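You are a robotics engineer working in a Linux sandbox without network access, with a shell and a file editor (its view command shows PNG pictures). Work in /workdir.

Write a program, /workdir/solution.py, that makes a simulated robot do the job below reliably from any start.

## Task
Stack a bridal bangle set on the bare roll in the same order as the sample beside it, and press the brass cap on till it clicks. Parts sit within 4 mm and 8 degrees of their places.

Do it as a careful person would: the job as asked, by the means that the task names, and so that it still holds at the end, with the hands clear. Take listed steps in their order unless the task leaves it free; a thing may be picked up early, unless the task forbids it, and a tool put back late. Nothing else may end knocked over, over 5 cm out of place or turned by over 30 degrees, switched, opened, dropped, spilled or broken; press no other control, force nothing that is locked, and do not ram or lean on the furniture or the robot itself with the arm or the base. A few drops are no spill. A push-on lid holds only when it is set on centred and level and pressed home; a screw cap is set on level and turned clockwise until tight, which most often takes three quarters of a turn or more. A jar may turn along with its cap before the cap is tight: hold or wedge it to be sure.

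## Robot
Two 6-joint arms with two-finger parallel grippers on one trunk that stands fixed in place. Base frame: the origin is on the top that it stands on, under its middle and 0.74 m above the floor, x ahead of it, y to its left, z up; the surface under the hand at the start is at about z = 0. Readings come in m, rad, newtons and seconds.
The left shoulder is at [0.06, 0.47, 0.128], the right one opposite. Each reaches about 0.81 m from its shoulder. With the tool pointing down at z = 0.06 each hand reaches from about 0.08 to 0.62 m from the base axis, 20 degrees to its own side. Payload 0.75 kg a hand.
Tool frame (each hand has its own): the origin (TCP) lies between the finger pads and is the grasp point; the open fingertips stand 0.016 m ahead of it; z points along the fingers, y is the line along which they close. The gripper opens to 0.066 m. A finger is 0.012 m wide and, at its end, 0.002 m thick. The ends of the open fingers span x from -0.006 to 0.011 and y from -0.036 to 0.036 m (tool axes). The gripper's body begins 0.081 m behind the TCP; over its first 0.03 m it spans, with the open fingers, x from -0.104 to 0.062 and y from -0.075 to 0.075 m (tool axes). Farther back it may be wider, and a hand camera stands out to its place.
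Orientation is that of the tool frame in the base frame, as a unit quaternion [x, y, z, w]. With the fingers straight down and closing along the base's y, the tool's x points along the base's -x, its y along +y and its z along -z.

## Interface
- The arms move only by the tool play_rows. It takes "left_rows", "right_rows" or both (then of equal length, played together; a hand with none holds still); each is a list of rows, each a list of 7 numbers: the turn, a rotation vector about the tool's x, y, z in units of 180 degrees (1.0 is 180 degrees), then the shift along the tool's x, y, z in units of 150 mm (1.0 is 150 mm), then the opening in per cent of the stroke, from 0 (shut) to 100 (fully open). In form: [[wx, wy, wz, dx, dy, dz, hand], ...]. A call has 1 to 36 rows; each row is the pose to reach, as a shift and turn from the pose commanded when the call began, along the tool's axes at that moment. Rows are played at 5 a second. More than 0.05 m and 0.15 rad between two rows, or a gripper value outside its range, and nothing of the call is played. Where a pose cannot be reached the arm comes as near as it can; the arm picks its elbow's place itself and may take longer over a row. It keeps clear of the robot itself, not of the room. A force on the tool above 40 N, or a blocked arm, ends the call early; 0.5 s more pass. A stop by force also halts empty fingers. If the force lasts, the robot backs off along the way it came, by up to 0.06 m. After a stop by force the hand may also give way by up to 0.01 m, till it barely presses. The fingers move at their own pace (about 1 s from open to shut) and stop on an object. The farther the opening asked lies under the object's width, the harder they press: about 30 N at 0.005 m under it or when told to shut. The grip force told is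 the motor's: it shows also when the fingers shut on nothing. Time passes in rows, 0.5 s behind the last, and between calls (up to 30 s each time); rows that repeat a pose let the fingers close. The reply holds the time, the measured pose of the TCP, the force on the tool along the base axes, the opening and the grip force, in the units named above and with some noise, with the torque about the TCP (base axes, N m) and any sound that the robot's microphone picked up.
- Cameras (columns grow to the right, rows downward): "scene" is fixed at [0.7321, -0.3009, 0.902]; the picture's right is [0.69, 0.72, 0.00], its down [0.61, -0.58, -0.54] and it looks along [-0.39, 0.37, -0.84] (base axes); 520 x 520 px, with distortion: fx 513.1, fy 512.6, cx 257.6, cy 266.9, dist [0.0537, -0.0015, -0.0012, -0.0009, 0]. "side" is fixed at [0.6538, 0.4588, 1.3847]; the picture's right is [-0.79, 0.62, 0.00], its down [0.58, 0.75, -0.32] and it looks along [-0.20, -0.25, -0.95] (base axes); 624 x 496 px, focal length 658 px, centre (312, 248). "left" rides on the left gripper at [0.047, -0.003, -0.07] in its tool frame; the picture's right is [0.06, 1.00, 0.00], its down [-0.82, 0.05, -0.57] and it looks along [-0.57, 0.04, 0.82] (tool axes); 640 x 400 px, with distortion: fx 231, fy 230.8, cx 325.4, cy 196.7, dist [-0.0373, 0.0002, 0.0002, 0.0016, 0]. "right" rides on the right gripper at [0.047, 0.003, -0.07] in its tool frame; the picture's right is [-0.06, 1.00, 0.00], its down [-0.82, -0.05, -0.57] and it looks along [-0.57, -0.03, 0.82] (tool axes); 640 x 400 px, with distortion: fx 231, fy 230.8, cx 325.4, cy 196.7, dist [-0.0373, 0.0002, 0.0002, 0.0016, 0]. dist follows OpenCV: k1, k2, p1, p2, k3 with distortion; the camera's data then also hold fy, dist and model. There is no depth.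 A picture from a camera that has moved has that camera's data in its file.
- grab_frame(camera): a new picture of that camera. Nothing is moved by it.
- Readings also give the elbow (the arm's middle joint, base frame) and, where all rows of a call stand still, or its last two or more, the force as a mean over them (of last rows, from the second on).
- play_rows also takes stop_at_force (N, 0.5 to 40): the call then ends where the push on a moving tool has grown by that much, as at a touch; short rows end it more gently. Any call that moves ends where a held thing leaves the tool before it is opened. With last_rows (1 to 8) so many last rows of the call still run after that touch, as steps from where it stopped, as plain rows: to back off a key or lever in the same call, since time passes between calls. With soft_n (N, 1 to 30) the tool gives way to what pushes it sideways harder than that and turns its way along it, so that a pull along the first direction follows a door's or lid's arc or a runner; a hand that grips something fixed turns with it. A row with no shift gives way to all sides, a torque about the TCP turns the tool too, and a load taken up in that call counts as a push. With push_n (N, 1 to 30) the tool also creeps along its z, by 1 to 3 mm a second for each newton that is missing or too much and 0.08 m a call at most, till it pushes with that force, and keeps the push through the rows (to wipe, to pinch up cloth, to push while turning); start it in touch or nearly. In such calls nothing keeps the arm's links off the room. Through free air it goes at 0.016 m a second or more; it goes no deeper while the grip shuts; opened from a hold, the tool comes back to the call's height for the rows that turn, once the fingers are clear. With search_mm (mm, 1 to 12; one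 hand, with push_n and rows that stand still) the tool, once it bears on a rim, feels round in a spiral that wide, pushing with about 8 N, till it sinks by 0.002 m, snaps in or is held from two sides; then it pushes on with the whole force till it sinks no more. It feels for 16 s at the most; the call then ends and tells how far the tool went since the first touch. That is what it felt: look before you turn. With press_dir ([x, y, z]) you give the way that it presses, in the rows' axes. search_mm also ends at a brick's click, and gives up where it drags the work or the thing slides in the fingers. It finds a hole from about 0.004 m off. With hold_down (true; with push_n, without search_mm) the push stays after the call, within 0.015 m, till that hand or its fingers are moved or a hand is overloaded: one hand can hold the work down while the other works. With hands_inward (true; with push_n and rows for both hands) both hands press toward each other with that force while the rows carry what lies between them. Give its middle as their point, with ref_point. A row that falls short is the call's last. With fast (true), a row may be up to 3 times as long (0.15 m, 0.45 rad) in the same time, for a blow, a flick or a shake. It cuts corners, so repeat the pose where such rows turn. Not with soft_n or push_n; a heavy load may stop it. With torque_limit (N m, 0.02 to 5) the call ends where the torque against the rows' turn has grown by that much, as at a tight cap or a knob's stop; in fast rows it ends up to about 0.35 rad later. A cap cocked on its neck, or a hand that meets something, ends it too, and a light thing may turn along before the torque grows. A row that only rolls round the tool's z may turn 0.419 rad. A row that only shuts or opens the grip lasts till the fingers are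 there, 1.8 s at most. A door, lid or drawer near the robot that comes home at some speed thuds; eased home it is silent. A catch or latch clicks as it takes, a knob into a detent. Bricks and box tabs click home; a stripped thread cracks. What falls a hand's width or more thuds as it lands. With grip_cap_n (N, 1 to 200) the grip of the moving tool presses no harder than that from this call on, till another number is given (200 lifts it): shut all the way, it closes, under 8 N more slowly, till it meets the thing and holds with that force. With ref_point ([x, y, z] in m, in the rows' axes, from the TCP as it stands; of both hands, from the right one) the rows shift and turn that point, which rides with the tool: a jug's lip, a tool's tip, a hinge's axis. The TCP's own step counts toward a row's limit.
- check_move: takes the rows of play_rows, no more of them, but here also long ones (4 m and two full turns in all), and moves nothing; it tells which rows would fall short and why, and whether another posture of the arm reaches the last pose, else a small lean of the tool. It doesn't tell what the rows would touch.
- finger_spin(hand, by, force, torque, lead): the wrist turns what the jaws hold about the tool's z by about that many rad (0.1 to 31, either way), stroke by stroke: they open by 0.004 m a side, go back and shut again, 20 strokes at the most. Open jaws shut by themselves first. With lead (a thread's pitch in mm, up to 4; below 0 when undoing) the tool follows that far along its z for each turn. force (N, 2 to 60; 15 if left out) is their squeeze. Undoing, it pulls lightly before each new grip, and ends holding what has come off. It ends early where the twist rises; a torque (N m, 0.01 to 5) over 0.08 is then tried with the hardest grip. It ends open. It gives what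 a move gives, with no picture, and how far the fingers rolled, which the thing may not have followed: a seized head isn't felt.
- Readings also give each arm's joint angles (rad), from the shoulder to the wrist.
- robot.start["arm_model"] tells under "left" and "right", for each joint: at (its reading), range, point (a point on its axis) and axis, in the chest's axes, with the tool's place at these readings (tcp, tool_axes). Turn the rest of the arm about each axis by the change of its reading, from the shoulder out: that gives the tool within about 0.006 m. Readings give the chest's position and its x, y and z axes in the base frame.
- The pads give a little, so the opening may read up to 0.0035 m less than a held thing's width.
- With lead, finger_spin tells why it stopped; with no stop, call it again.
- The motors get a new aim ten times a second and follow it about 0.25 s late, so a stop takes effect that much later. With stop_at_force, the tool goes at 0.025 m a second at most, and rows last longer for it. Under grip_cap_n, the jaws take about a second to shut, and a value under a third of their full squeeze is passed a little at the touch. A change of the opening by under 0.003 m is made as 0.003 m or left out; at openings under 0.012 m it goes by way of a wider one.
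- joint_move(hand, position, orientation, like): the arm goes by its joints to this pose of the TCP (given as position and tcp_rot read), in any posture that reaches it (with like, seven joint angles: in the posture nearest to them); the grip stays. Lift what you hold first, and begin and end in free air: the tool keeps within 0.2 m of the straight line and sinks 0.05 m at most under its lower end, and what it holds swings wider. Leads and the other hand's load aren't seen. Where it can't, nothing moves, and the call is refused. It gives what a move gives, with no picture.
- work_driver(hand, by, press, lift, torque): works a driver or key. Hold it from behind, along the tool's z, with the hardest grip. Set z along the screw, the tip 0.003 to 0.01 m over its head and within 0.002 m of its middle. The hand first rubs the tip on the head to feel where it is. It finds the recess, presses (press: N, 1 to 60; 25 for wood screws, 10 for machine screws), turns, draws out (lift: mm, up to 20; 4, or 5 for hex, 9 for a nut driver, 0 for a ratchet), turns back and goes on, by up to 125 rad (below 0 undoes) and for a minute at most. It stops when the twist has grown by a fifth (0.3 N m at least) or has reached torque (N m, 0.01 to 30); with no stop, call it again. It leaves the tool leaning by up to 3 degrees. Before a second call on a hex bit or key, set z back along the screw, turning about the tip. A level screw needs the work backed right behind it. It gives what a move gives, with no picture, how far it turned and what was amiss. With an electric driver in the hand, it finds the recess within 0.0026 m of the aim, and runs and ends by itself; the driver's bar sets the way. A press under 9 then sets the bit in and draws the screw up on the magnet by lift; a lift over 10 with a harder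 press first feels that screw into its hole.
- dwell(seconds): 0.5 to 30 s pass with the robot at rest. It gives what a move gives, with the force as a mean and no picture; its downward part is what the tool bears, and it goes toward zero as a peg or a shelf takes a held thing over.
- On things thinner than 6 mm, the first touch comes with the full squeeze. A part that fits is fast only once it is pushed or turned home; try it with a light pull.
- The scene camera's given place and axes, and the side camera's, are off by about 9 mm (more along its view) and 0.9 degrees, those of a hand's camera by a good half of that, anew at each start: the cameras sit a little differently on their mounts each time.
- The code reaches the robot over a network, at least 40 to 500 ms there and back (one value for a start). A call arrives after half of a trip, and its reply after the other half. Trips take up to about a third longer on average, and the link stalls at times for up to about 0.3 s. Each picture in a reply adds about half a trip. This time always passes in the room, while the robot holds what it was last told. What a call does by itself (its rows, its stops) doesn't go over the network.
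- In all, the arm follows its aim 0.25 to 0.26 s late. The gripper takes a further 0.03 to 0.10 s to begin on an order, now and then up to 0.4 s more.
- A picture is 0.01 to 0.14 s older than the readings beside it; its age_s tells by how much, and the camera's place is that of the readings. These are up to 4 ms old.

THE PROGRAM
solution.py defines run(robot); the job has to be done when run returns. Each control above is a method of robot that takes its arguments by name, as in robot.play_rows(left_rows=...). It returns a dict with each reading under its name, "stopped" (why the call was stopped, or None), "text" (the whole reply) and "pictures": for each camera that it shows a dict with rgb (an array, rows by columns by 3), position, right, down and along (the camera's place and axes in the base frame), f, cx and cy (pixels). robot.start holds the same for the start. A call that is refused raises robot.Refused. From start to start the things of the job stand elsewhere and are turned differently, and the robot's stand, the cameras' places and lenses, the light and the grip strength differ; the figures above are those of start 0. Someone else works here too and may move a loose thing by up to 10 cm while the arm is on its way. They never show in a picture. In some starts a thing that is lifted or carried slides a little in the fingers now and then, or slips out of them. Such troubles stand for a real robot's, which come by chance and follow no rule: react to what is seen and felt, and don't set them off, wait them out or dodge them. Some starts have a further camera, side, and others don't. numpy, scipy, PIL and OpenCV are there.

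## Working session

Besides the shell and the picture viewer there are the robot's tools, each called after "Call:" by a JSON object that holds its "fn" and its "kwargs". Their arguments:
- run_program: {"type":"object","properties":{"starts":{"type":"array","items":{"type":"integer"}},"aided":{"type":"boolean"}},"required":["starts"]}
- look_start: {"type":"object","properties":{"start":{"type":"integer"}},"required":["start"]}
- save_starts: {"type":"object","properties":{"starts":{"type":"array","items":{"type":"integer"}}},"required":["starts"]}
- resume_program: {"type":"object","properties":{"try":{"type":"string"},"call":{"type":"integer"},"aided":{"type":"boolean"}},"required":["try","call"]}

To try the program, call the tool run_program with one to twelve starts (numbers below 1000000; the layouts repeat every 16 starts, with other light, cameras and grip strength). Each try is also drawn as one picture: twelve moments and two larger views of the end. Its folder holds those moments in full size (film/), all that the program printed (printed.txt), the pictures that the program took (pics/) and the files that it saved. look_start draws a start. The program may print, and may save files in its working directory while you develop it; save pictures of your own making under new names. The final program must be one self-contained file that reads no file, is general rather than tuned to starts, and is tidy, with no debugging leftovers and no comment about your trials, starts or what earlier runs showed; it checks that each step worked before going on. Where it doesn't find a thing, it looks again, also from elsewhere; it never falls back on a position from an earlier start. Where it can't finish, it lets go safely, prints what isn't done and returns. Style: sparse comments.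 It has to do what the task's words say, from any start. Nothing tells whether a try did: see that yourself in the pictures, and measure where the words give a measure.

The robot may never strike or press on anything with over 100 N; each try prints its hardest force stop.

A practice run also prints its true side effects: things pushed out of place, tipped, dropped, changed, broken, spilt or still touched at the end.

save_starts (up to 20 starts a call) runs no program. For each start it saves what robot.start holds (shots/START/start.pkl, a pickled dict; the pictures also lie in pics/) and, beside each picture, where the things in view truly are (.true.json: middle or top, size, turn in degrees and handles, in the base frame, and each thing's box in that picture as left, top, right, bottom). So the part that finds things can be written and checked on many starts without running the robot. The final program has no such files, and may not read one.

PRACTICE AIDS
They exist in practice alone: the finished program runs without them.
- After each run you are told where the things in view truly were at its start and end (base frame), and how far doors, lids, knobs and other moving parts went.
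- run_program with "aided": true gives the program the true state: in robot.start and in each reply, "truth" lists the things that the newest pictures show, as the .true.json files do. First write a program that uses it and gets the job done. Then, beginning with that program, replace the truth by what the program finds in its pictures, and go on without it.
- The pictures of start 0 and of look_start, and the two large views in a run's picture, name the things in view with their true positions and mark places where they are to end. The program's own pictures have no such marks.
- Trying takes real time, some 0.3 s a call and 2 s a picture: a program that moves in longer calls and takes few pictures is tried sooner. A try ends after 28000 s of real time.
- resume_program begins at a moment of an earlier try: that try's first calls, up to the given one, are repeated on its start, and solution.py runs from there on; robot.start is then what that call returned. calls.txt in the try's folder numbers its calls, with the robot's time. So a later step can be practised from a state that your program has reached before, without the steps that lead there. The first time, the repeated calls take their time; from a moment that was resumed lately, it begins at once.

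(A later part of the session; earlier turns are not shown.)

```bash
    slope[:, 1:-1] = norm(linear[:, 2:] - linear[:, :-2], axis=-1)
    score[:, 3:-3] = np.sqrt(slope[:, 3:-3]) * np.maximum(inside[:, :-6] - inside[:, 6:] + 0.1, 0)
    score[:, 1:-1] *= (slope[:, 1:-1] >= slope[:, 2:]) & (slope[:, 1:-1] >= slope[:, :-2])
    score *= np.exp(-0.5 * (steps / reach) ** 2) * (slope > 0.02) * view.sees(lines)
    i, k = np.arange(len(points)), np.clip(score.argmax(1), 1, len(steps) - 2)
    found = score[i, k] > 0.02
    curvature = np.minimum(slope[i, k - 1] - 2 * slope[i, k] + slope[i, k + 1], -1e-6)
    offsets = steps[k] + found * 0.25 * (slope[i, k - 1] - slope[i, k + 1]) / curvature
    return points, normals, offsets, found * np.minimum(score[i, k] / 0.15, 1)


def edge_step(view, curves, pivot, turns, spread, prior, reach):
    """The shift and turn that lay the curves on the picture's edges, and which points agree."""
    points, normals, offsets, weights = map(np.concatenate, zip(*[find_edges(view, *c, reach) for c in curves]))
    if len(points) < 20:
        return np.zeros(len(prior)), np.zeros(1, bool)
    pixels = view.project(points)
    moves = [*np.eye(3), *[np.cross(axis, points - pivot) for axis in turns]]
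    slopes = np.stack([((view.project(points + m * 1e-5) - pixels) * normals).sum(1) / 1e-5 for m in moves], 1)
    step, firmness = np.zeros(len(prior)), 1 / np.square(spread)
    for tolerance in (2 * reach, reach, max(reach / 2, 1.2), max(reach / 4, 1.2), max(reach / 4, 1.2)):
        w = weights / (1 + ((offsets - slopes @ step) / tolerance) ** 2) ** 2
        step = np.linalg.solve(slopes.T @ (slopes * w[:, None]) + np.diag(firmness),
                               slopes.T @ (w * offsets) + firmness * prior)
    return step, (weights > 0) & (abs(offsets - slopes @ step) < 1.1)


def fit(view, outline, centre, axis=UP, reach=5.0, tilt=0.1, rise=0.02):
    """Fit a turned body's outline; `tilt` and `rise` say how freely it may tip and change height."""
    centre0, axis0 = centre, axis
    for span in (reach, reach * 0.7, max(reach * 0.4, 2.5), 2.0):
        a, b = across(axis)
        back = np.cross(axis, axis0)
        curves = outline(view, centre, axis)
        step, agree = edge_step(view, curves, centre, (a, b), (0.02, 0.02, rise, tilt, tilt),
                                np.r_[centre0 - centre, back @ a, back @ b], span)
        centre, axis = centre + step[:3], Rot.from_rotvec(a * step[3] + b * step[4]).apply(axis)
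    return Fit(centre, axis, agree.mean(), len(agree) / max(sum(len(c[0]) for c in curves), 1))


def locate_camera(shots, mount):
    """The camera's true pose on the tool, from pictures of the fingers at known openings."""
    along = np.linspace(0.15, 0.85, 12)[:, None]
    found = []
    for picture, opening in shots:
        view = View(picture, mount)
        edges = np.array([[a + (b - a) * along for a, b in finger_edges(opening, s)] for s in (-1, 1)])

        def normals():
            d = unit(np.gradient(view.project(edges), axis=2))
            return (np.stack([d[..., 1], -d[..., 0]], -1) * np.array([1, -1])[:, None, None, None]).reshape(-1, 2)

        points = edges.reshape(-1, 3)
        sideways, deep = np.arange(-0.012, 0.0121, 0.001), np.arange(-0.024, 0.0241, 0.002)
        shifts = np.array(list(product(sideways, sideways, deep))) @ mount[:3, :3].T
        pixels = view.project(points - shifts[:, None])
        light, dark = (view.sample(view.colour[..., 0].copy(), pixels + s * normals()) for s in (3, -3))
        view.pose = shifted(mount, shifts[np.clip(light - dark, -0.2, 0.6).mean(1).argmax()])
        for reach in (5, 3, 2, 2):
            step, agree = edge_step(view, [(points, normals())], np.zeros(3), np.eye(3),
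                                    [0.01] * 3 + [0.004] * 3, np.zeros(6), reach)
            view.pose = inv(twist(step)) @ view.pose
        if agree.mean() > 0.8:
            found.append(view.pose)
    if not found:
        return None
    mean = np.mean(found, 0)
    return frame(Rot.from_matrix(mean[:3, :3]).as_matrix(), mean[:3, 3])


class TopView:
    """A view laid flat on a level plane."""

    def __init__(self, view, middle, half, height, step):
        ticks = np.arange(-half, half, step)
        self.grid = np.stack([*np.meshgrid(middle[0] + ticks, middle[1] + ticks, indexing="ij"),
                              np.full((len(ticks),) * 2, height)], -1)
        self.step, self.pad = step, int(0.07 / step)
        colours = view.colours_at(self.grid).transpose(2, 0, 1)
        self.colours = np.pad(colours, ((0, 0), (self.pad,) * 2, (self.pad,) * 2), constant_values=np.nan)

    def around(self, radius, angle):
        i, j = self.pad + np.round(radius * heading(angle)[:2] / self.step).astype(int)
        return self.colours[:, i:i + len(self.grid), j:j + len(self.grid)]

    def peaks(self, score, least):
        score = ndimage.gaussian_filter(score, 0.7)
        tops = (score == ndimage.maximum_filter(score, int(0.04 / self.step))) & (score > least)
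        return self.grid[tops][np.argsort(-score[tops])]


def bangle_kind(view, centre, axis):
    colours = view.colours_at(np.vstack([circle(centre, axis, (BORE + RIM) / 2, z) for z in (-0.001, 0.002)]))
    colours = colours[~np.isnan(colours[:, 0])]
    if len(colours) < 30:
        return None
    colour = np.median(colours, 0)
    # Polished gold may glare white on most of its top.
    if colour[0] > -0.3 and abs(colour[1] + 0.05) < 0.25 and np.mean(colours[:, 2] > 0.72) > 0.15:
        return "gold"
    kind = min(COLOURS, key=lambda k: colour_cost(colour, COLOURS[k]))
    return kind if colour_cost(colour, COLOURS[kind]) < 16 else None


def brassy(colour):
    bright, red, yellow = colour
    return (abs(red + 0.05) < 0.4) & ((yellow > 0.85) | ((bright > 0.25) & (yellow > 0.05)))


def find_parts(view, scales=(1.0,)):
    """The loose bangles and the cap in a view, as (kind, fit)."""
    height = view.eye[2] - BOARD_TOP
    top = TopView(view, view.eye, min(0.1 + 1.1 * height, 0.3), BOARD_TOP + 0.005, 0.0015)
    angles = np.arange(24) * np.pi / 12
    guesses = []
    for scale in scales:
        ridge = disc = 0
        for angle in angles:
            inner, wall, outer = (top.around(r * scale, angle) for r in (0.018, 0.028, 0.038))
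            contrast = ((wall - inner) * (wall - outer)).sum(0)
            ridge += np.nan_to_num(np.sqrt(np.clip(contrast / 0.04, 0, 1)), nan=0.35) / len(angles)
            disc += np.nan_to_num(brassy(inner) * np.minimum(norm(inner - outer, axis=0) / 0.35, 1), nan=0.35) / len(angles)
        for is_cap, score in ((False, ridge), (True, disc)):
            guesses += [(is_cap, view.eye + (p - view.eye) / scale) for p in top.peaks(score, 0.62)[:14]]
    found = []
    for is_cap, guess in guesses:
        if any(norm(np.cross(guess - view.eye, unit(f.centre - view.eye))) < 0.02 for _, f in found):
            continue
        kind = "cap" if is_cap else bangle_kind(view, guess, UP) or "white"
        reach = max(4.0, 0.005 * view.focal[0] / norm(guess - view.eye))
        result = fit(view, partial(part_outline, kind), guess, reach=reach)
        if is_cap:
            face = view.colours_at(circle(result.centre, result.axis, 0.018, 0.004))
            kind = kind if brassy(face.T).mean() > 0.6 else None
        else:
            kind = bangle_kind(view, result.centre, result.axis)
        if kind and result.quality > 0.4:
            result = fit(view, partial(part_outline, kind), result.centre, result.axis, reach=3.0)
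            if result.quality > 0.7 and result.seen > 0.7 and abs(result.centre[2] - guess[2]) < 0.008 + 0.08 * height:
                found.append((kind, result))
    return found


def find_stands(views, middle, half):
    """Places of the dark round feet that carry a column, the clearest first."""
    votes = count = 0
    for view in views:
        top = TopView(view, middle, half, (BOARD_TOP + FOOT_TOP) / 2, 0.003)
        toward = view.eye - top.grid
        near = apart(view.eye, top.grid) < 1.2 * view.eye[2]
        for angle in np.arange(24) * np.pi / 12:
            foot, around = top.around(0.040, angle), top.around(0.060, angle)
            usable = near & (np.cos(bearing(toward) - angle) > -0.2) & ~np.isnan(foot[0] + around[0])
            grey = (foot[0] < -0.1) & (np.hypot(foot[1] + 0.19, foot[2] - 0.2) < 0.2)
            votes += usable & grey & (norm(around - foot, axis=0) > 0.25) & (np.hypot(around[1], around[2]) < 0.14)
            count += usable
    places = top.peaks(votes / (count + 4.0), 0.4)
    return [np.r_[p[:2], ROLL_TOP] for i, p in enumerate(places) if all(apart(p, q) > 0.08 for q in places[:i])]


def wall_colours(view, top, axis):
    """The colours up a stand's near side, one for each millimetre above its foot."""
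    heights = np.arange(FOOT_TOP, ROLL_TOP, 0.001) + 0.0005 - ROLL_TOP
    fan = RIM * heading(bearing(view.eye - top) + np.linspace(-0.5, 0.5, 25))
    colours = view.colours_at(top + heights[:, None, None] * axis + fan)
    return np.ma.median(np.ma.masked_invalid(colours), axis=1).filled(np.nan)


def read_stack(colours, capped):
    """The likeliest run of bangles for a wall's colours, from the foot up, and its misfit."""
    size = len(colours)

    def running(model):
        return np.r_[0, np.cumsum(np.nan_to_num(np.minimum(colour_cost(colours, model), 14), nan=7))]

    costs = {kind: running(model) for kind, model in COLOURS.items()}
    bare = np.arange(size + 1) * 6.0 if capped else running(BEIGE)
    best = {z: (6.0 * abs(z), []) for z in range(-3, 4)}
    for z in range(-3, size):
        if z not in best:
            continue
        for kind, slack in product(COLOURS, (-1, 0, 1)):
            end = z + round(HEIGHT[kind] * 1000) + slack
            cost = best[z][0] + costs[kind][min(end, size)] - costs[kind][max(z, 0)] + 10 * abs(slack) + 4
            if end <= size + 2 and cost < best.get(end, (np.inf,))[0]:
                best[end] = cost, best[z][1] + [kind]
    cost, order = min((cost + bare[-1] - bare[np.clip(z, 0, size)], order) for z, (cost, order) in best.items())
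    return order, cost / size


E
cat > src/c_arm.py <<'E'
# ---------------------------------------------------------------- arms

HAND_TO_TOOL = Rot.from_euler("y", np.pi / 2)
STROKE = 0.066

# Likely size of an arm's errors: joint zeros, flex under load, the arm's base, the hand on the wrist.
ERROR_SPREAD = np.r_[0.012, 0.012, 0.012, 0.03, 0.03, 0.05, 0, 0.001, 0.002, 0, 0.008, 0,
                     0.005, 0.005, 0.004, 0.008, 0.008, 0, [0.0008] * 3, [0.007] * 3]

# How far each joint trails its aim (rad): by its load, by friction, and by friction under load.
SAG = np.array([0, 3.2, 2.0, 0, 4.0, 0]) * 1e-3
FRICTION = np.array([3.0, 6.5, 7.3, 3.0, 4.0, 3.0]) * 1e-3
LOADED_FRICTION = np.array([0, 1.7, 0, 0, 0, 0]) * 1e-3

# Balls (x, y, z, radius) that enclose the open hand, in tool axes.
HAND_BALLS = np.array(
    [(x, s * y, z, r) for s in (-1, 1) for x, y, z, r in
     [(0.005, 0.034, 0.011, 0.006), (0.003, 0.037, -0.004, 0.012), (0.004, 0.049, -0.038, 0.024),
      (0.004, 0.052, -0.068, 0.024), (0.012, 0.058, -0.096, 0.018), (-0.014, 0.058, -0.096, 0.018),
      (0.015, 0.02, -0.098, 0.018), (-0.018, 0.02, -0.098, 0.018)]]
    + [(-0.082, 0, -0.108, 0.031), (-0.045, 0, -0.11, 0.025), (0.049, 0, -0.082, 0.018),
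       (0, 0, -0.135, 0.04), (0, 0, -0.17, 0.036), (0, 0, -0.2, 0.04)])


class Arm:
    """One arm, moved in true poses: its learnt errors and its joints' lag are made up for."""

    def __init__(self, robot, side):
        self.robot, self.side = robot, side
        model = robot.start["arm_model"][side]
        shoulder, elbow, wrist = np.array(model["point"])[[1, 3, 5]]
        self.shoulder = shoulder + robot.start["chest position"]
        self.links = norm(elbow - shoulder), norm(wrist - elbow), norm(model["tcp"] - wrist)
        self.outside = np.sign(self.shoulder[1])
        self.errors = np.zeros(len(ERROR_SPREAD))
        self.lag_trim = np.zeros((2, 6))
        self.grip = 100.0
        self.cloth = None
        self.note(robot.start)
        self.aim = self.reading
        self.told_mount = inv(self.reading) @ camera_pose(self.picture())
        self.mount = self.told_mount

    def note(self, reply):
        self.reply = reply
        self.reading = frame(Rot.from_quat(reply[self.side + "_tcp_rot"]).as_matrix(), reply[self.side + "_position"])
        self.opening = reply[self.side + "_opening"]

    @property
    def pose(self):
        return self.true_pose(self.angles(self.reading))

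    def wrist(self, pose):
        return pose[..., :3, 3] - pose[..., :3, 2] * self.links[2]

    def angles(self, pose):
        upper, fore, _ = self.links
        line = self.wrist(pose) - self.shoulder
        span = norm(line, axis=-1)
        first, second = (np.arccos(np.clip((a * a + span * span - b * b) / (2 * a * span), -1, 1))
                         for a, b in ((upper, fore), (fore, upper)))
        waist, rise = bearing(line), np.arcsin(line[..., 2] / span)
        forearm = Rot.from_euler("ZY", np.stack([waist, second - rise], -1))
        wrist = (forearm.inv() * Rot.from_matrix(pose[..., :3, :3]) * HAND_TO_TOOL.inv()).as_euler("XYX")
        return np.concatenate([np.stack([waist, -rise - first, first + second], -1), wrist], -1)

    def elbow(self, q):
        return self.shoulder + Rot.from_euler("ZY", q[..., :2]).apply([self.links[0], 0, 0])

    def forward(self, q):
        forearm = Rot.from_euler("ZY", np.stack([q[..., 0], q[..., 1] + q[..., 2]], -1))
        tool = forearm * Rot.from_euler("XYX", q[..., 3:]) * HAND_TO_TOOL
        return frame(tool.as_matrix(),
                     self.elbow(q) + forearm.apply([self.links[1], 0, 0]) + tool.apply([0, 0, self.links[2]]))

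    @staticmethod
    def load(q):
        """Roughly the torque (N m) that each joint needs against gravity."""
        slope = q[..., 1] + q[..., 2]
        load = np.zeros(q.shape)
        load[..., 4] = -0.13 - 0.66 * (np.cos(slope) * np.cos(q[..., 4])
                                       - np.sin(slope) * np.sin(q[..., 4]) * np.cos(q[..., 3]))
        load[..., 2] = load[..., 4] - 3.53 * np.cos(slope)
        load[..., 1] = load[..., 2] - 6.2 * np.cos(q[..., 1])
        return load

    def true_pose(self, q, errors=None):
        e = (self.errors if errors is None else errors) * ERROR_SPREAD
        base = twist(e[12:18])
        base[:3, 3] += self.shoulder - base[:3, :3] @ self.shoulder
        return base @ self.forward(q + e[:6] + e[6:12] * self.load(q)) @ twist(e[18:])

    def angles_for(self, pose):
        """The joint readings at which the tool truly has this pose."""
        reading = pose
        for _ in range(4):
            q = self.angles(reading)
            reading = self.forward(q) @ inv(self.true_pose(q)) @ pose
        return self.angles(reading)

    def lag(self, q, way):
        load = self.load(q)
        trim = self.lag_trim[0] * (1 - way) / 2 + self.lag_trim[1] * (1 + way) / 2
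        return SAG * load + way * (FRICTION + LOADED_FRICTION * abs(load)) + trim

    @staticmethod
    def freedom(q):
        """How far (rad) the joints are from the nearest end of their comfortable range."""
        low, high = np.array([-2.0, -2.6, 0.36, -1.5, 0.3, -2.5]), np.array([2.0, -0.1, 2.5, 1.5, 2.1, 2.5])
        return np.minimum(q - low, high - q).min(-1)

    def clearance(self, poses, obstacles):
        """For each pose, the gap between the hand or forearm and upright cylinders (x, y, radius, top)."""
        hand = HAND_BALLS[:, :3] @ poses[:, :3, :3].transpose(0, 2, 1) + poses[:, None, :3, 3]
        wrist, elbow = self.wrist(poses)[:, None], self.elbow(self.angles(poses))[:, None]
        balls = np.concatenate([hand, wrist + (elbow - wrist) * np.linspace(0.15, 1, 7)[:, None]], 1)[:, :, None]
        radii = np.r_[HAND_BALLS[:, 3], [0.04] * 7][:, None]
        side, above = apart(balls[..., :2], obstacles[:, :2]) - obstacles[:, 2], balls[..., 2] - obstacles[:, 3]
        gaps = np.hypot(np.maximum(side, 0), np.maximum(above, 0)) + np.minimum(np.maximum(side, above), 0)
        return (gaps - radii).min((1, 2))

    def line(self, start, end, step=0.025):
        """Poses from start to end, with the wrist on a straight line, slowing toward the end."""
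        turn = turn_between(start, end)
        length = max(norm(end[:3, 3] - start[:3, 3]), 0.27 * norm(turn), 1e-6)
        left, pace = [0.0], 0.003
        while left[-1] < length:
            left.append(left[-1] + min(pace, step))
            pace *= 2
        share = 1 - np.array(left[::-1])[:, None] / left[-1]
        rotations = start[:3, :3] @ Rot.from_rotvec(share * turn).as_matrix()
        wrists = self.wrist(start) + share * (self.wrist(end) - self.wrist(start))
        return frame(rotations, wrists + rotations[:, :, 2] * self.links[2])

    def anchor(self):
        """Give the motors a known aim at which the arm stays where it is."""
        q = self.angles(self.reading)
        aim = self.forward(q + self.lag(q, np.zeros(6)))
        try:
            self.note(self.robot.joint_move(hand=self.side, position=aim[:3, 3].tolist(),
                                            orientation=Rot.from_matrix(aim[:3, :3]).as_quat().tolist(),
                                            like=list(self.reply[self.side + "_joint angles"])))
            self.aim = aim
        except self.robot.Refused:
            self.aim = self.reading

    def play(self, aims, **options):
        rows, last = [], self.aim
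        for aim in aims:
            turn, shift = turn_between(last, aim), (aim[:3, 3] - last[:3, 3]) @ last[:3, :3]
            parts = int(max(norm(shift) / 0.045, norm(turn) / 0.135)) + 1
            rows += [last @ twist(np.r_[shift, turn] * (i + 1) / parts) for i in range(parts)]
            last = aim
        while rows:
            count = min(len(rows), 36)
            count = next((i for i in range(count) if norm(turn_between(self.aim, rows[i])) > 2.0), count)
            batch, rows = rows[:count], rows[count:]
            table = [np.r_[turn_between(self.aim, row) / np.pi, (inv(self.aim) @ row)[:3, 3] / 0.15, self.grip].tolist()
                     for row in batch]
            self.note(self.robot.play_rows(**{self.side + "_rows": table}, **options))
            self.aim = batch[-1]
            stopped = self.reply["stopped"]
            if stopped:
                self.anchor()
                raise Trouble(f"the {self.side} arm stopped: {stopped}")

    def move(self, *poses, step=0.025):
        start = self.pose
        legs = [self.line(a, b, step)[1:] for a, b in zip((start, *poses), poses)]
        before = self.angles(self.reading)
        path = np.vstack([before, self.angles_for(np.concatenate(legs))])
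        change = np.diff(path, axis=0)
        way = np.sign(np.vstack([change[:1], change])) * np.clip(np.ptp(path, axis=0) / 0.001, 0, 1)
        aims = self.forward(path + self.lag(path, way))
        self.play([*aims, aims[-1]])
        after = self.angles(self.reading)
        error = path[-1] - after
        for j in np.flatnonzero((abs(way[-1]) == 1) & (abs(error) < 0.012)):
            trim = self.lag_trim[int(way[-1, j] > 0)]
            trim[j] = np.clip(trim[j] + 0.35 * error[j], -0.02, 0.02)

    def set_grip(self, percent, **options):
        self.grip = float(percent)
        self.play([self.aim] * 3, **options)

    def picture(self):
        return self.robot.grab_frame(camera=self.side)["pictures"][self.side]

    def look(self):
        picture = self.picture()
        angles = self.angles(camera_pose(picture) @ inv(self.told_mount))
        tool = self.true_pose(angles)
        view = View(picture, tool @ self.mount)
        view.arm, view.angles = self, angles
        view.hide_fingers(tool, self.opening)
        cloth = view.balance(self.cloth)
        if self.cloth is None:
            self.cloth = cloth
        return view


E
cat > src/d_job.py <<'E'
# ---------------------------------------------------------------- the job

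SAFE_HEIGHT = 0.22
MAST = (0.0, 0.0, 0.05, 1.0)

# Viewpoints over an arm's half of the bench: x, y toward its own side, turn outward from the arm's line, lean.
VIEWPOINTS = [(0.30, 0.22, 0.2, 0.0), (0.24, 0.12, 1.0, -0.1), (0.30, 0.04, 0.1, 0.1), (0.42, 0.08, 0.8, 0.0),
              (0.38, 0.20, -0.8, 0.0), (0.46, 0.26, 0.4, -0.2), (0.47, 0.40, -1.3, 0.1), (0.42, 0.44, 0.1, -0.25),
              (0.28, 0.34, 0.5, 0.35)]


class Part:
    """A loose bangle or the cap, where it lies."""

    def __init__(self, centre):
        self.centre, self.axis = centre, UP
        self.votes = Counter()

    @property
    def kind(self):
        return self.votes.most_common(1)[0][0]


class Job:
    def __init__(self, robot):
        self.robot = robot
        self.arms = [Arm(robot, side) for side in ("left", "right")]
        self.parts, self.sightings = [], []
        self.roll = self.sample = None
        self.order, self.stacked = [], []

    # ---- moving about

    def obstacles(self, skip=()):
        found = [MAST] + [(*arm.shoulder[:2], 0.1, 0.1) for arm in self.arms]
        if self.sample is not None:
            found += [(*self.sample[:2], 0.034, 0.165), (*self.sample[:2], 0.072, 0.045)]
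        if self.roll is not None and "roll" not in skip:
            found += [(*self.roll[:2], 0.033, ROLL_TOP + PEG), (*self.roll[:2], FOOT_RADIUS, FOOT_TOP)]
        found += [(*part.centre[:2], RIM, part.centre[2] + (0.018 if part.kind == "cap" else 0.008))
                  for part in self.parts if part not in skip]
        return np.array(found)

    @staticmethod
    def raised(arm, pose, height):
        """The pose lifted to a height, leaning outward and drawn in as far as the reach demands."""
        pose = shifted(pose, UP * max(height - pose[2, 3], 0))
        out = heading(bearing(pose[:3, 3] - arm.shoulder))
        for _ in range(30):
            q = arm.angles_for(pose)
            if q[2] > 0.42 and q[4] < 2.05:
                break
            pose = frame(Rot.from_rotvec(np.cross(out, UP) * 0.03).as_matrix() @ pose[:3, :3], pose[:3, 3] - out * 0.003)
        return pose

    def fly(self, arm, goal, skip=()):
        """Go to a pose, straight if that is clear, else over the top of things."""
        for other in self.arms:
            if other is not arm:
                self.park(other)
        self.travel(arm, goal, skip)

    def travel(self, arm, goal, skip=()):
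        start, obstacles = arm.pose, self.obstacles(skip)
        needed = min(0.025, arm.clearance(np.array([start, goal]), obstacles).min() - 0.002)
        routes = [[goal]]
        for height in (0.1, SAFE_HEIGHT):
            up, over = self.raised(arm, start, height), self.raised(arm, goal, height)
            routes += [[over, goal], [up, goal], [up, over, goal]]

        def gap(route):
            poses = np.concatenate([arm.line(a, b, 0.012) for a, b in zip([start] + route, route)])
            return min(arm.clearance(poses, obstacles).min(), needed) + min(arm.freedom(arm.angles_for(poses)).min() + 0.15, 0)

        arm.move(*max(routes, key=gap))

    def park(self, arm):
        rest = frame(pointing(0, 0), arm.shoulder + [0.28, 0, 0.13])
        if norm(arm.pose[:3, 3] - rest[:3, 3]) > 0.04:
            self.travel(arm, rest)

    # ---- finding things

    def viewpoint(self, arm, x, y, turn, lean):
        place = np.array([x, y * arm.outside, SAFE_HEIGHT + 0.015])
        return self.raised(arm, frame(pointing(bearing(place - arm.shoulder) + turn * arm.outside, lean), place), 0)

    def locate_fingers(self, arm):
        for viewpoint in VIEWPOINTS[::-1]:
            self.fly(arm, self.viewpoint(arm, *viewpoint))
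            shots = []
            for percent in (80, 100):
                arm.set_grip(percent)
                shots.append((arm.picture(), arm.opening))
            mount = locate_camera(shots, arm.told_mount)
            if mount is not None:
                arm.mount = mount
                return
        raise Trouble(f"the {arm.side} camera does not show its fingers")

    def register(self, view, found, tolerance):
        """Enter what a view shows; a part that is not where it was counts as a new one."""
        seen = []
        for kind, result in found:
            ray = result.centre - view.eye
            place = view.eye + ray * (BOARD_TOP + HEIGHT[kind] / 2 - view.eye[2]) / ray[2]
            if any(stand is not None and apart(place, stand) < 0.04 for stand in (self.roll, self.sample)):
                continue
            part = min(self.parts, key=lambda p: apart(p.centre, place), default=None)
            if part is None or norm(np.cross(part.centre - view.eye, unit(ray))) > tolerance:
                if self.order:
                    self.parts = [p for p in self.parts if apart(p.centre, place) > 0.04]
                part = Part(place)
                self.parts.append(part)
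            part.votes[kind] += 1
            self.sightings.append((view.arm, view.angles, part, apply(inv(view.pose), result.centre)))
            seen.append((part, result))
        return seen

    def calibrate(self):
        """Solve for the arms' errors and the parts' places together."""
        if not self.sightings:
            return
        parts = list(dict.fromkeys(s[2] for s in self.sightings))
        centres = np.array([p.centre for p in parts])
        heights = np.array([BOARD_TOP + HEIGHT[p.kind] / 2 for p in parts])
        size, groups = len(ERROR_SPREAD), []
        for i, arm in enumerate(self.arms):
            rows = [(q, parts.index(part), local) for who, q, part, local in self.sightings if who is arm]
            if rows:
                groups.append((arm, slice(i * size, (i + 1) * size), *map(np.array, zip(*rows))))

        def soft(r):
            return r / (1 + (r / 2) ** 2) ** 0.3

        def misfit(x):
            places = centres + x[2 * size:].reshape(-1, 3) * 0.005
            out = [x[:2 * size], soft((places[:, 2] - heights) / 0.0007)]
            for arm, own, q, index, local in groups:
                cameras = arm.true_pose(q, x[own]) @ arm.mount
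                expected = np.einsum("ni,nij->nj", places[index] - cameras[:, :3, 3], cameras[:, :3, :3])
                distance = norm(local, axis=1)
                out.append(soft((unit(expected) - unit(local)) / (0.0012 + 0.0003 / distance[:, None])).ravel())
                out.append(soft((norm(expected, axis=1) - distance) / (0.0005 + 0.06 * distance ** 2)))
            return np.concatenate(out)

        x = np.concatenate([arm.errors for arm in self.arms] + [np.zeros(centres.size)])
        x = least_squares(misfit, x, method="lm", max_nfev=8 * len(x), ftol=1e-4).x
        for arm, own, *_ in groups:
            arm.errors = x[own]
        for part, centre in zip(parts, centres + x[2 * size:].reshape(-1, 3) * 0.005):
            part.centre = centre

    def survey(self, shift=(0.0, 0.0)):
        views = []
        for arm in self.arms:
            for x, y, turn, lean in VIEWPOINTS:
                self.fly(arm, self.viewpoint(arm, x + shift[0], y + shift[1], turn, lean))
                views.append(arm.look())
                rough = sum(s[0] is arm for s in self.sightings) < 15
                self.register(views[-1], find_parts(views[-1], (1.0, 0.92, 1.08)), 0.04 if rough else 0.02)
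                self.calibrate()
        for view in views:
            view.pose = view.arm.true_pose(view.angles) @ view.arm.mount
        return views

    def locate_stands(self, views):
        """Tell the bare roll from the sample by the colours of their sides."""
        for top in find_stands(views, np.mean([p.centre for p in self.parts], 0), 0.45)[:4]:
            walls = [wall_colours(v, top, UP) for v in views if 0.08 < apart(v.eye, top) < 0.35]
            walls = np.vstack(walls + [np.zeros((1, 3))])
            walls = walls[~np.isnan(walls[:, 0])]
            bare = colour_cost(walls, BEIGE) < 9
            banded = ~bare & (norm(walls[:, 1:], axis=1) > 0.5)
            if self.roll is None and bare.mean() > 0.6:
                self.roll = top
            elif self.sample is None and banded.mean() > 0.25:
                self.sample = top

    def side_views(self, top, arms):
        """Clear poses from which a hand sees a stand's side between its fingers, the easiest first."""
        options = []
        for arm, yaw in product(arms, np.arange(24) * np.pi / 12):
            pose = frame(pointing(yaw, 0.5), np.r_[top[:2], 0.135] - 0.095 * heading(yaw))
            q = arm.angles_for(pose)
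            if arm.freedom(q) > 0 and arm.clearance(pose[None], self.obstacles())[0] > 0.02:
                options.append((abs(q[3]) + abs(q[5]) - min(arm.freedom(q), 0.4) * 3, yaw, arm, pose))
        chosen = []
        for _, yaw, arm, pose in sorted(options, key=lambda o: o[0]):
            if all(np.cos(yaw - other) < 0.9 for other in chosen):
                chosen.append(yaw)
                yield arm, pose

    def read_sample(self):
        readings = []
        for arm, pose in self.side_views(self.sample, self.arms):
            self.fly(arm, pose)
            view = arm.look()
            result = fit(view, stand_outline(ROLL_TOP, capped=True), self.sample, reach=8.0, tilt=0.0005, rise=0.0002)
            order, misfit = read_stack(wall_colours(view, result.centre, result.axis), capped=True)
            print("sample", arm.side, result, order, misfit)  # DEV
            if misfit < 6:
                if order in readings:
                    return order
                readings.append(order)
        raise Trouble("the sample's order could not be read")

E
cat > src/x_exp.py <<'E'

def run(robot):
    job = Job(robot)
    for arm in job.arms:
        arm.anchor()
    for arm in job.arms[::-1]:
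        job.locate_fingers(arm)
        print(arm.side, 'mount', (inv(arm.told_mount) @ arm.mount)[:3, 3] * 1e3, np.degrees(turn_between(arm.told_mount, arm.mount)))
    views = job.survey()
    job.locate_stands(views)
    print('roll', job.roll, 'sample', job.sample)
    for p in job.parts:
        print(dict(p.votes), p.centre, versus(p.centre))
    for arm in job.arms: print(arm.errors)
    print(job.read_sample())
E
cat > src/z_dev.py <<'E'


import pickle as _pk, sys as _sys, time as _time, builtins as _b, traceback as _tb
np.set_printoptions(precision=4, suppress=True, linewidth=200)
_LOG = dict(views=[], calls=[], fits=[]); _TRUTH = []; _N = [0]; _LINES = []
def print(*a):
    _LINES.append(f"[c{len(_LOG['calls'])} p{_N[0] - 1}] " + ' '.join(map(str, a)))
def versus(c):
    if not _TRUTH: return ''
    t = min(_TRUTH, key=lambda t: norm(np.array(t['centre'])[:2] - c[:2]))
    return f"<{t['name']} err {np.round((c - t['centre']) * 1e3, 1)} tilt {t['tilt']}>"
class _Spy:
    def __init__(s, r): s.r = r; s.start = r.start; s.Refused = r.Refused; _TRUTH[:] = r.start.get('truth') or []
    def __getattr__(s, n):
        def f(**k):
            try: r = getattr(s.r, n)(**k)
            except s.r.Refused as e:
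                print('REFUSED', n, e); raise
            if r.get('truth'): _TRUTH[:] = r['truth']
            if n == 'grab_frame':
                _N[0] += 1
            _LOG['calls'].append((n, k, {a: ({c: {x: y for x, y in p.items() if x != 'rgb'} for c, p in b.items()} if a == 'pictures' else b) for a, b in r.items()}))
            extra = [l for l in r.get('text', '').split('\n') if l and not l.startswith(('left_', 'right_', 'chest', 'clock', 'left joints', 'right joints'))]
            if n != 'grab_frame' and (extra or r.get('stopped')): print('NOTE', n, r.get('stopped'), extra)
            return r
        return f
_look = Arm.look
def _look2(s):
    v = _look(s); v.n = _N[0] - 1
    _LOG['views'].append(dict(n=v.n, side=s.side, pose=v.pose, mount=s.mount, opening=s.opening, cloth=s.cloth, tag=_sys._getframe(1).f_code.co_name, pic=_LOG['calls'][-1][2]['pictures'][s.side], truth=list(_TRUTH), call=len(_LOG['calls'])))
    return v
Arm.look = _look2
_fit = fit
def fit(view, outline, centre, axis=UP, **k):
    r = _fit(view, outline, centre, axis, **k); tag = _sys._getframe(1).f_code.co_name
    if tag != 'find_parts' or k.get('reach') == 3.0:
        _LOG['fits'].append(dict(n=view.n, tag=tag, what=(outline.func.__name__, outline.args), c0=centre, a0=axis, k=k, r=tuple(r), pose=view.pose, px=np.vstack([view.project(c[0]) for c in outline(view, r.centre, r.axis)]).astype(np.float32)))
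    return r
_move = Arm.move
def _move2(s, *p, **k):
    p0 = s.pose
    try: _move(s, *p, **k)
    finally: _LOG.setdefault('moves', []).append((_sys._getframe(1).f_code.co_name, s.side, len(_LOG['calls']), p0, p[-1], s.pose, s.angles_for(p[-1]) - s.angles_for(p0), s.angles_for(p[-1]) - s.angles(s.reading), s.lag_trim.copy()))
Arm.move = _move2
_run = run
def run(robot):
    t = _time.time(), _time.process_time()
    try: _run(_Spy(robot))
    except Exception: _b.print(_tb.format_exc()[-900:]); print(_tb.format_exc())
    finally:
        print('real %.0f cpu %.0f' % (_time.time() - t[0], _time.process_time() - t[1]))
        _pk.dump(_LOG, open('dev.pkl', 'wb')); open('dev.txt', 'w').write('\n'.join(_LINES) + '\n')
        _b.print('\n'.join(l[:160] for l in _LINES[-2:]))
E
cat > mk.sh <<'E'
#!/bin/bash
cd /workdir
case $1 in
 exp) cat src/[a-e]_*.py src/x_exp.py src/z_dev.py > solution.py;;
 dev) cat src/[a-f]_*.py src/z_dev.py > solution.py;;
 final) cat src/[a-f]_*.py | grep -v '# DEV$' > solution.py;;
esac
cat src/[a-f]_*.py > sol.py; python3 -c "import solution"
E
chmod +x mk.sh; ./mk.sh exp; cat > t12.py <<'E'
from sol import *; import pickle,time,os
np.set_printoptions(precision=1,suppress=True)
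bad=0
for s in sorted(map(int,os.listdir('shots'))):
    st=pickle.load(open(f'shots/{s}/start.pkl','rb'))
    class R: start=st; grab_frame=staticmethod(lambda camera:st)
    for h in('left','right'):
        a=Arm(R,h); t=time.time(); m=locate_camera([(st['pictures'][h],a.opening)],a.mount)
        if m is None: print(s,h,None)
        elif s in(0,2,5): print(s,h,(inv(a.mount)@m)[:3,3]*1e3,np.degrees(turn_between(a.mount,m)),time.time()-t,abs(a.pose-a.reading).max(),a.angles(a.reading))
E
python3 t12.py
```

```text
0 left [-0.9 -5.5  2.4] [-0.3  0.   0.1] 0.17679333686828613 4.805184028455756e-16 [-0.4 -1.3  1.2  0.   1.7 -0.4]
0 right [ 2.2  0.8 -6.8] [-0.3 -0.2 -0.1] 0.1158297061920166 4.440892098500626e-16 [ 1.1 -0.8  0.4 -0.   2.   1.1]
2 left [ 0.7  3.9 -9. ] [0.  0.2 0. ] 0.11596512794494629 2.220446049250313e-16 [-0.9 -0.9  0.5  0.   1.9 -0.9]
2 right [-1.  -3.9  3.6] [-0.  -0.1 -0.4] 0.10525655746459961 2.3505503099485736e-16 [ 0.9 -1.4  1.1  0.   1.8  0.9]
5 left [ 1.5 -1.3 -3.5] [ 0.   0.2 -0.2] 0.11409258842468262 1.8908485888147197e-16 [-0.9 -1.3  1.1  0.   1.7 -0.9]
5 right [ -1.6  -1.4 -12.9] [ 0.1 -0.1 -0.3] 0.1093132495880127 2.220446049250313e-16 [ 0.9 -1.   0.7  0.   1.9  0.9]
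```

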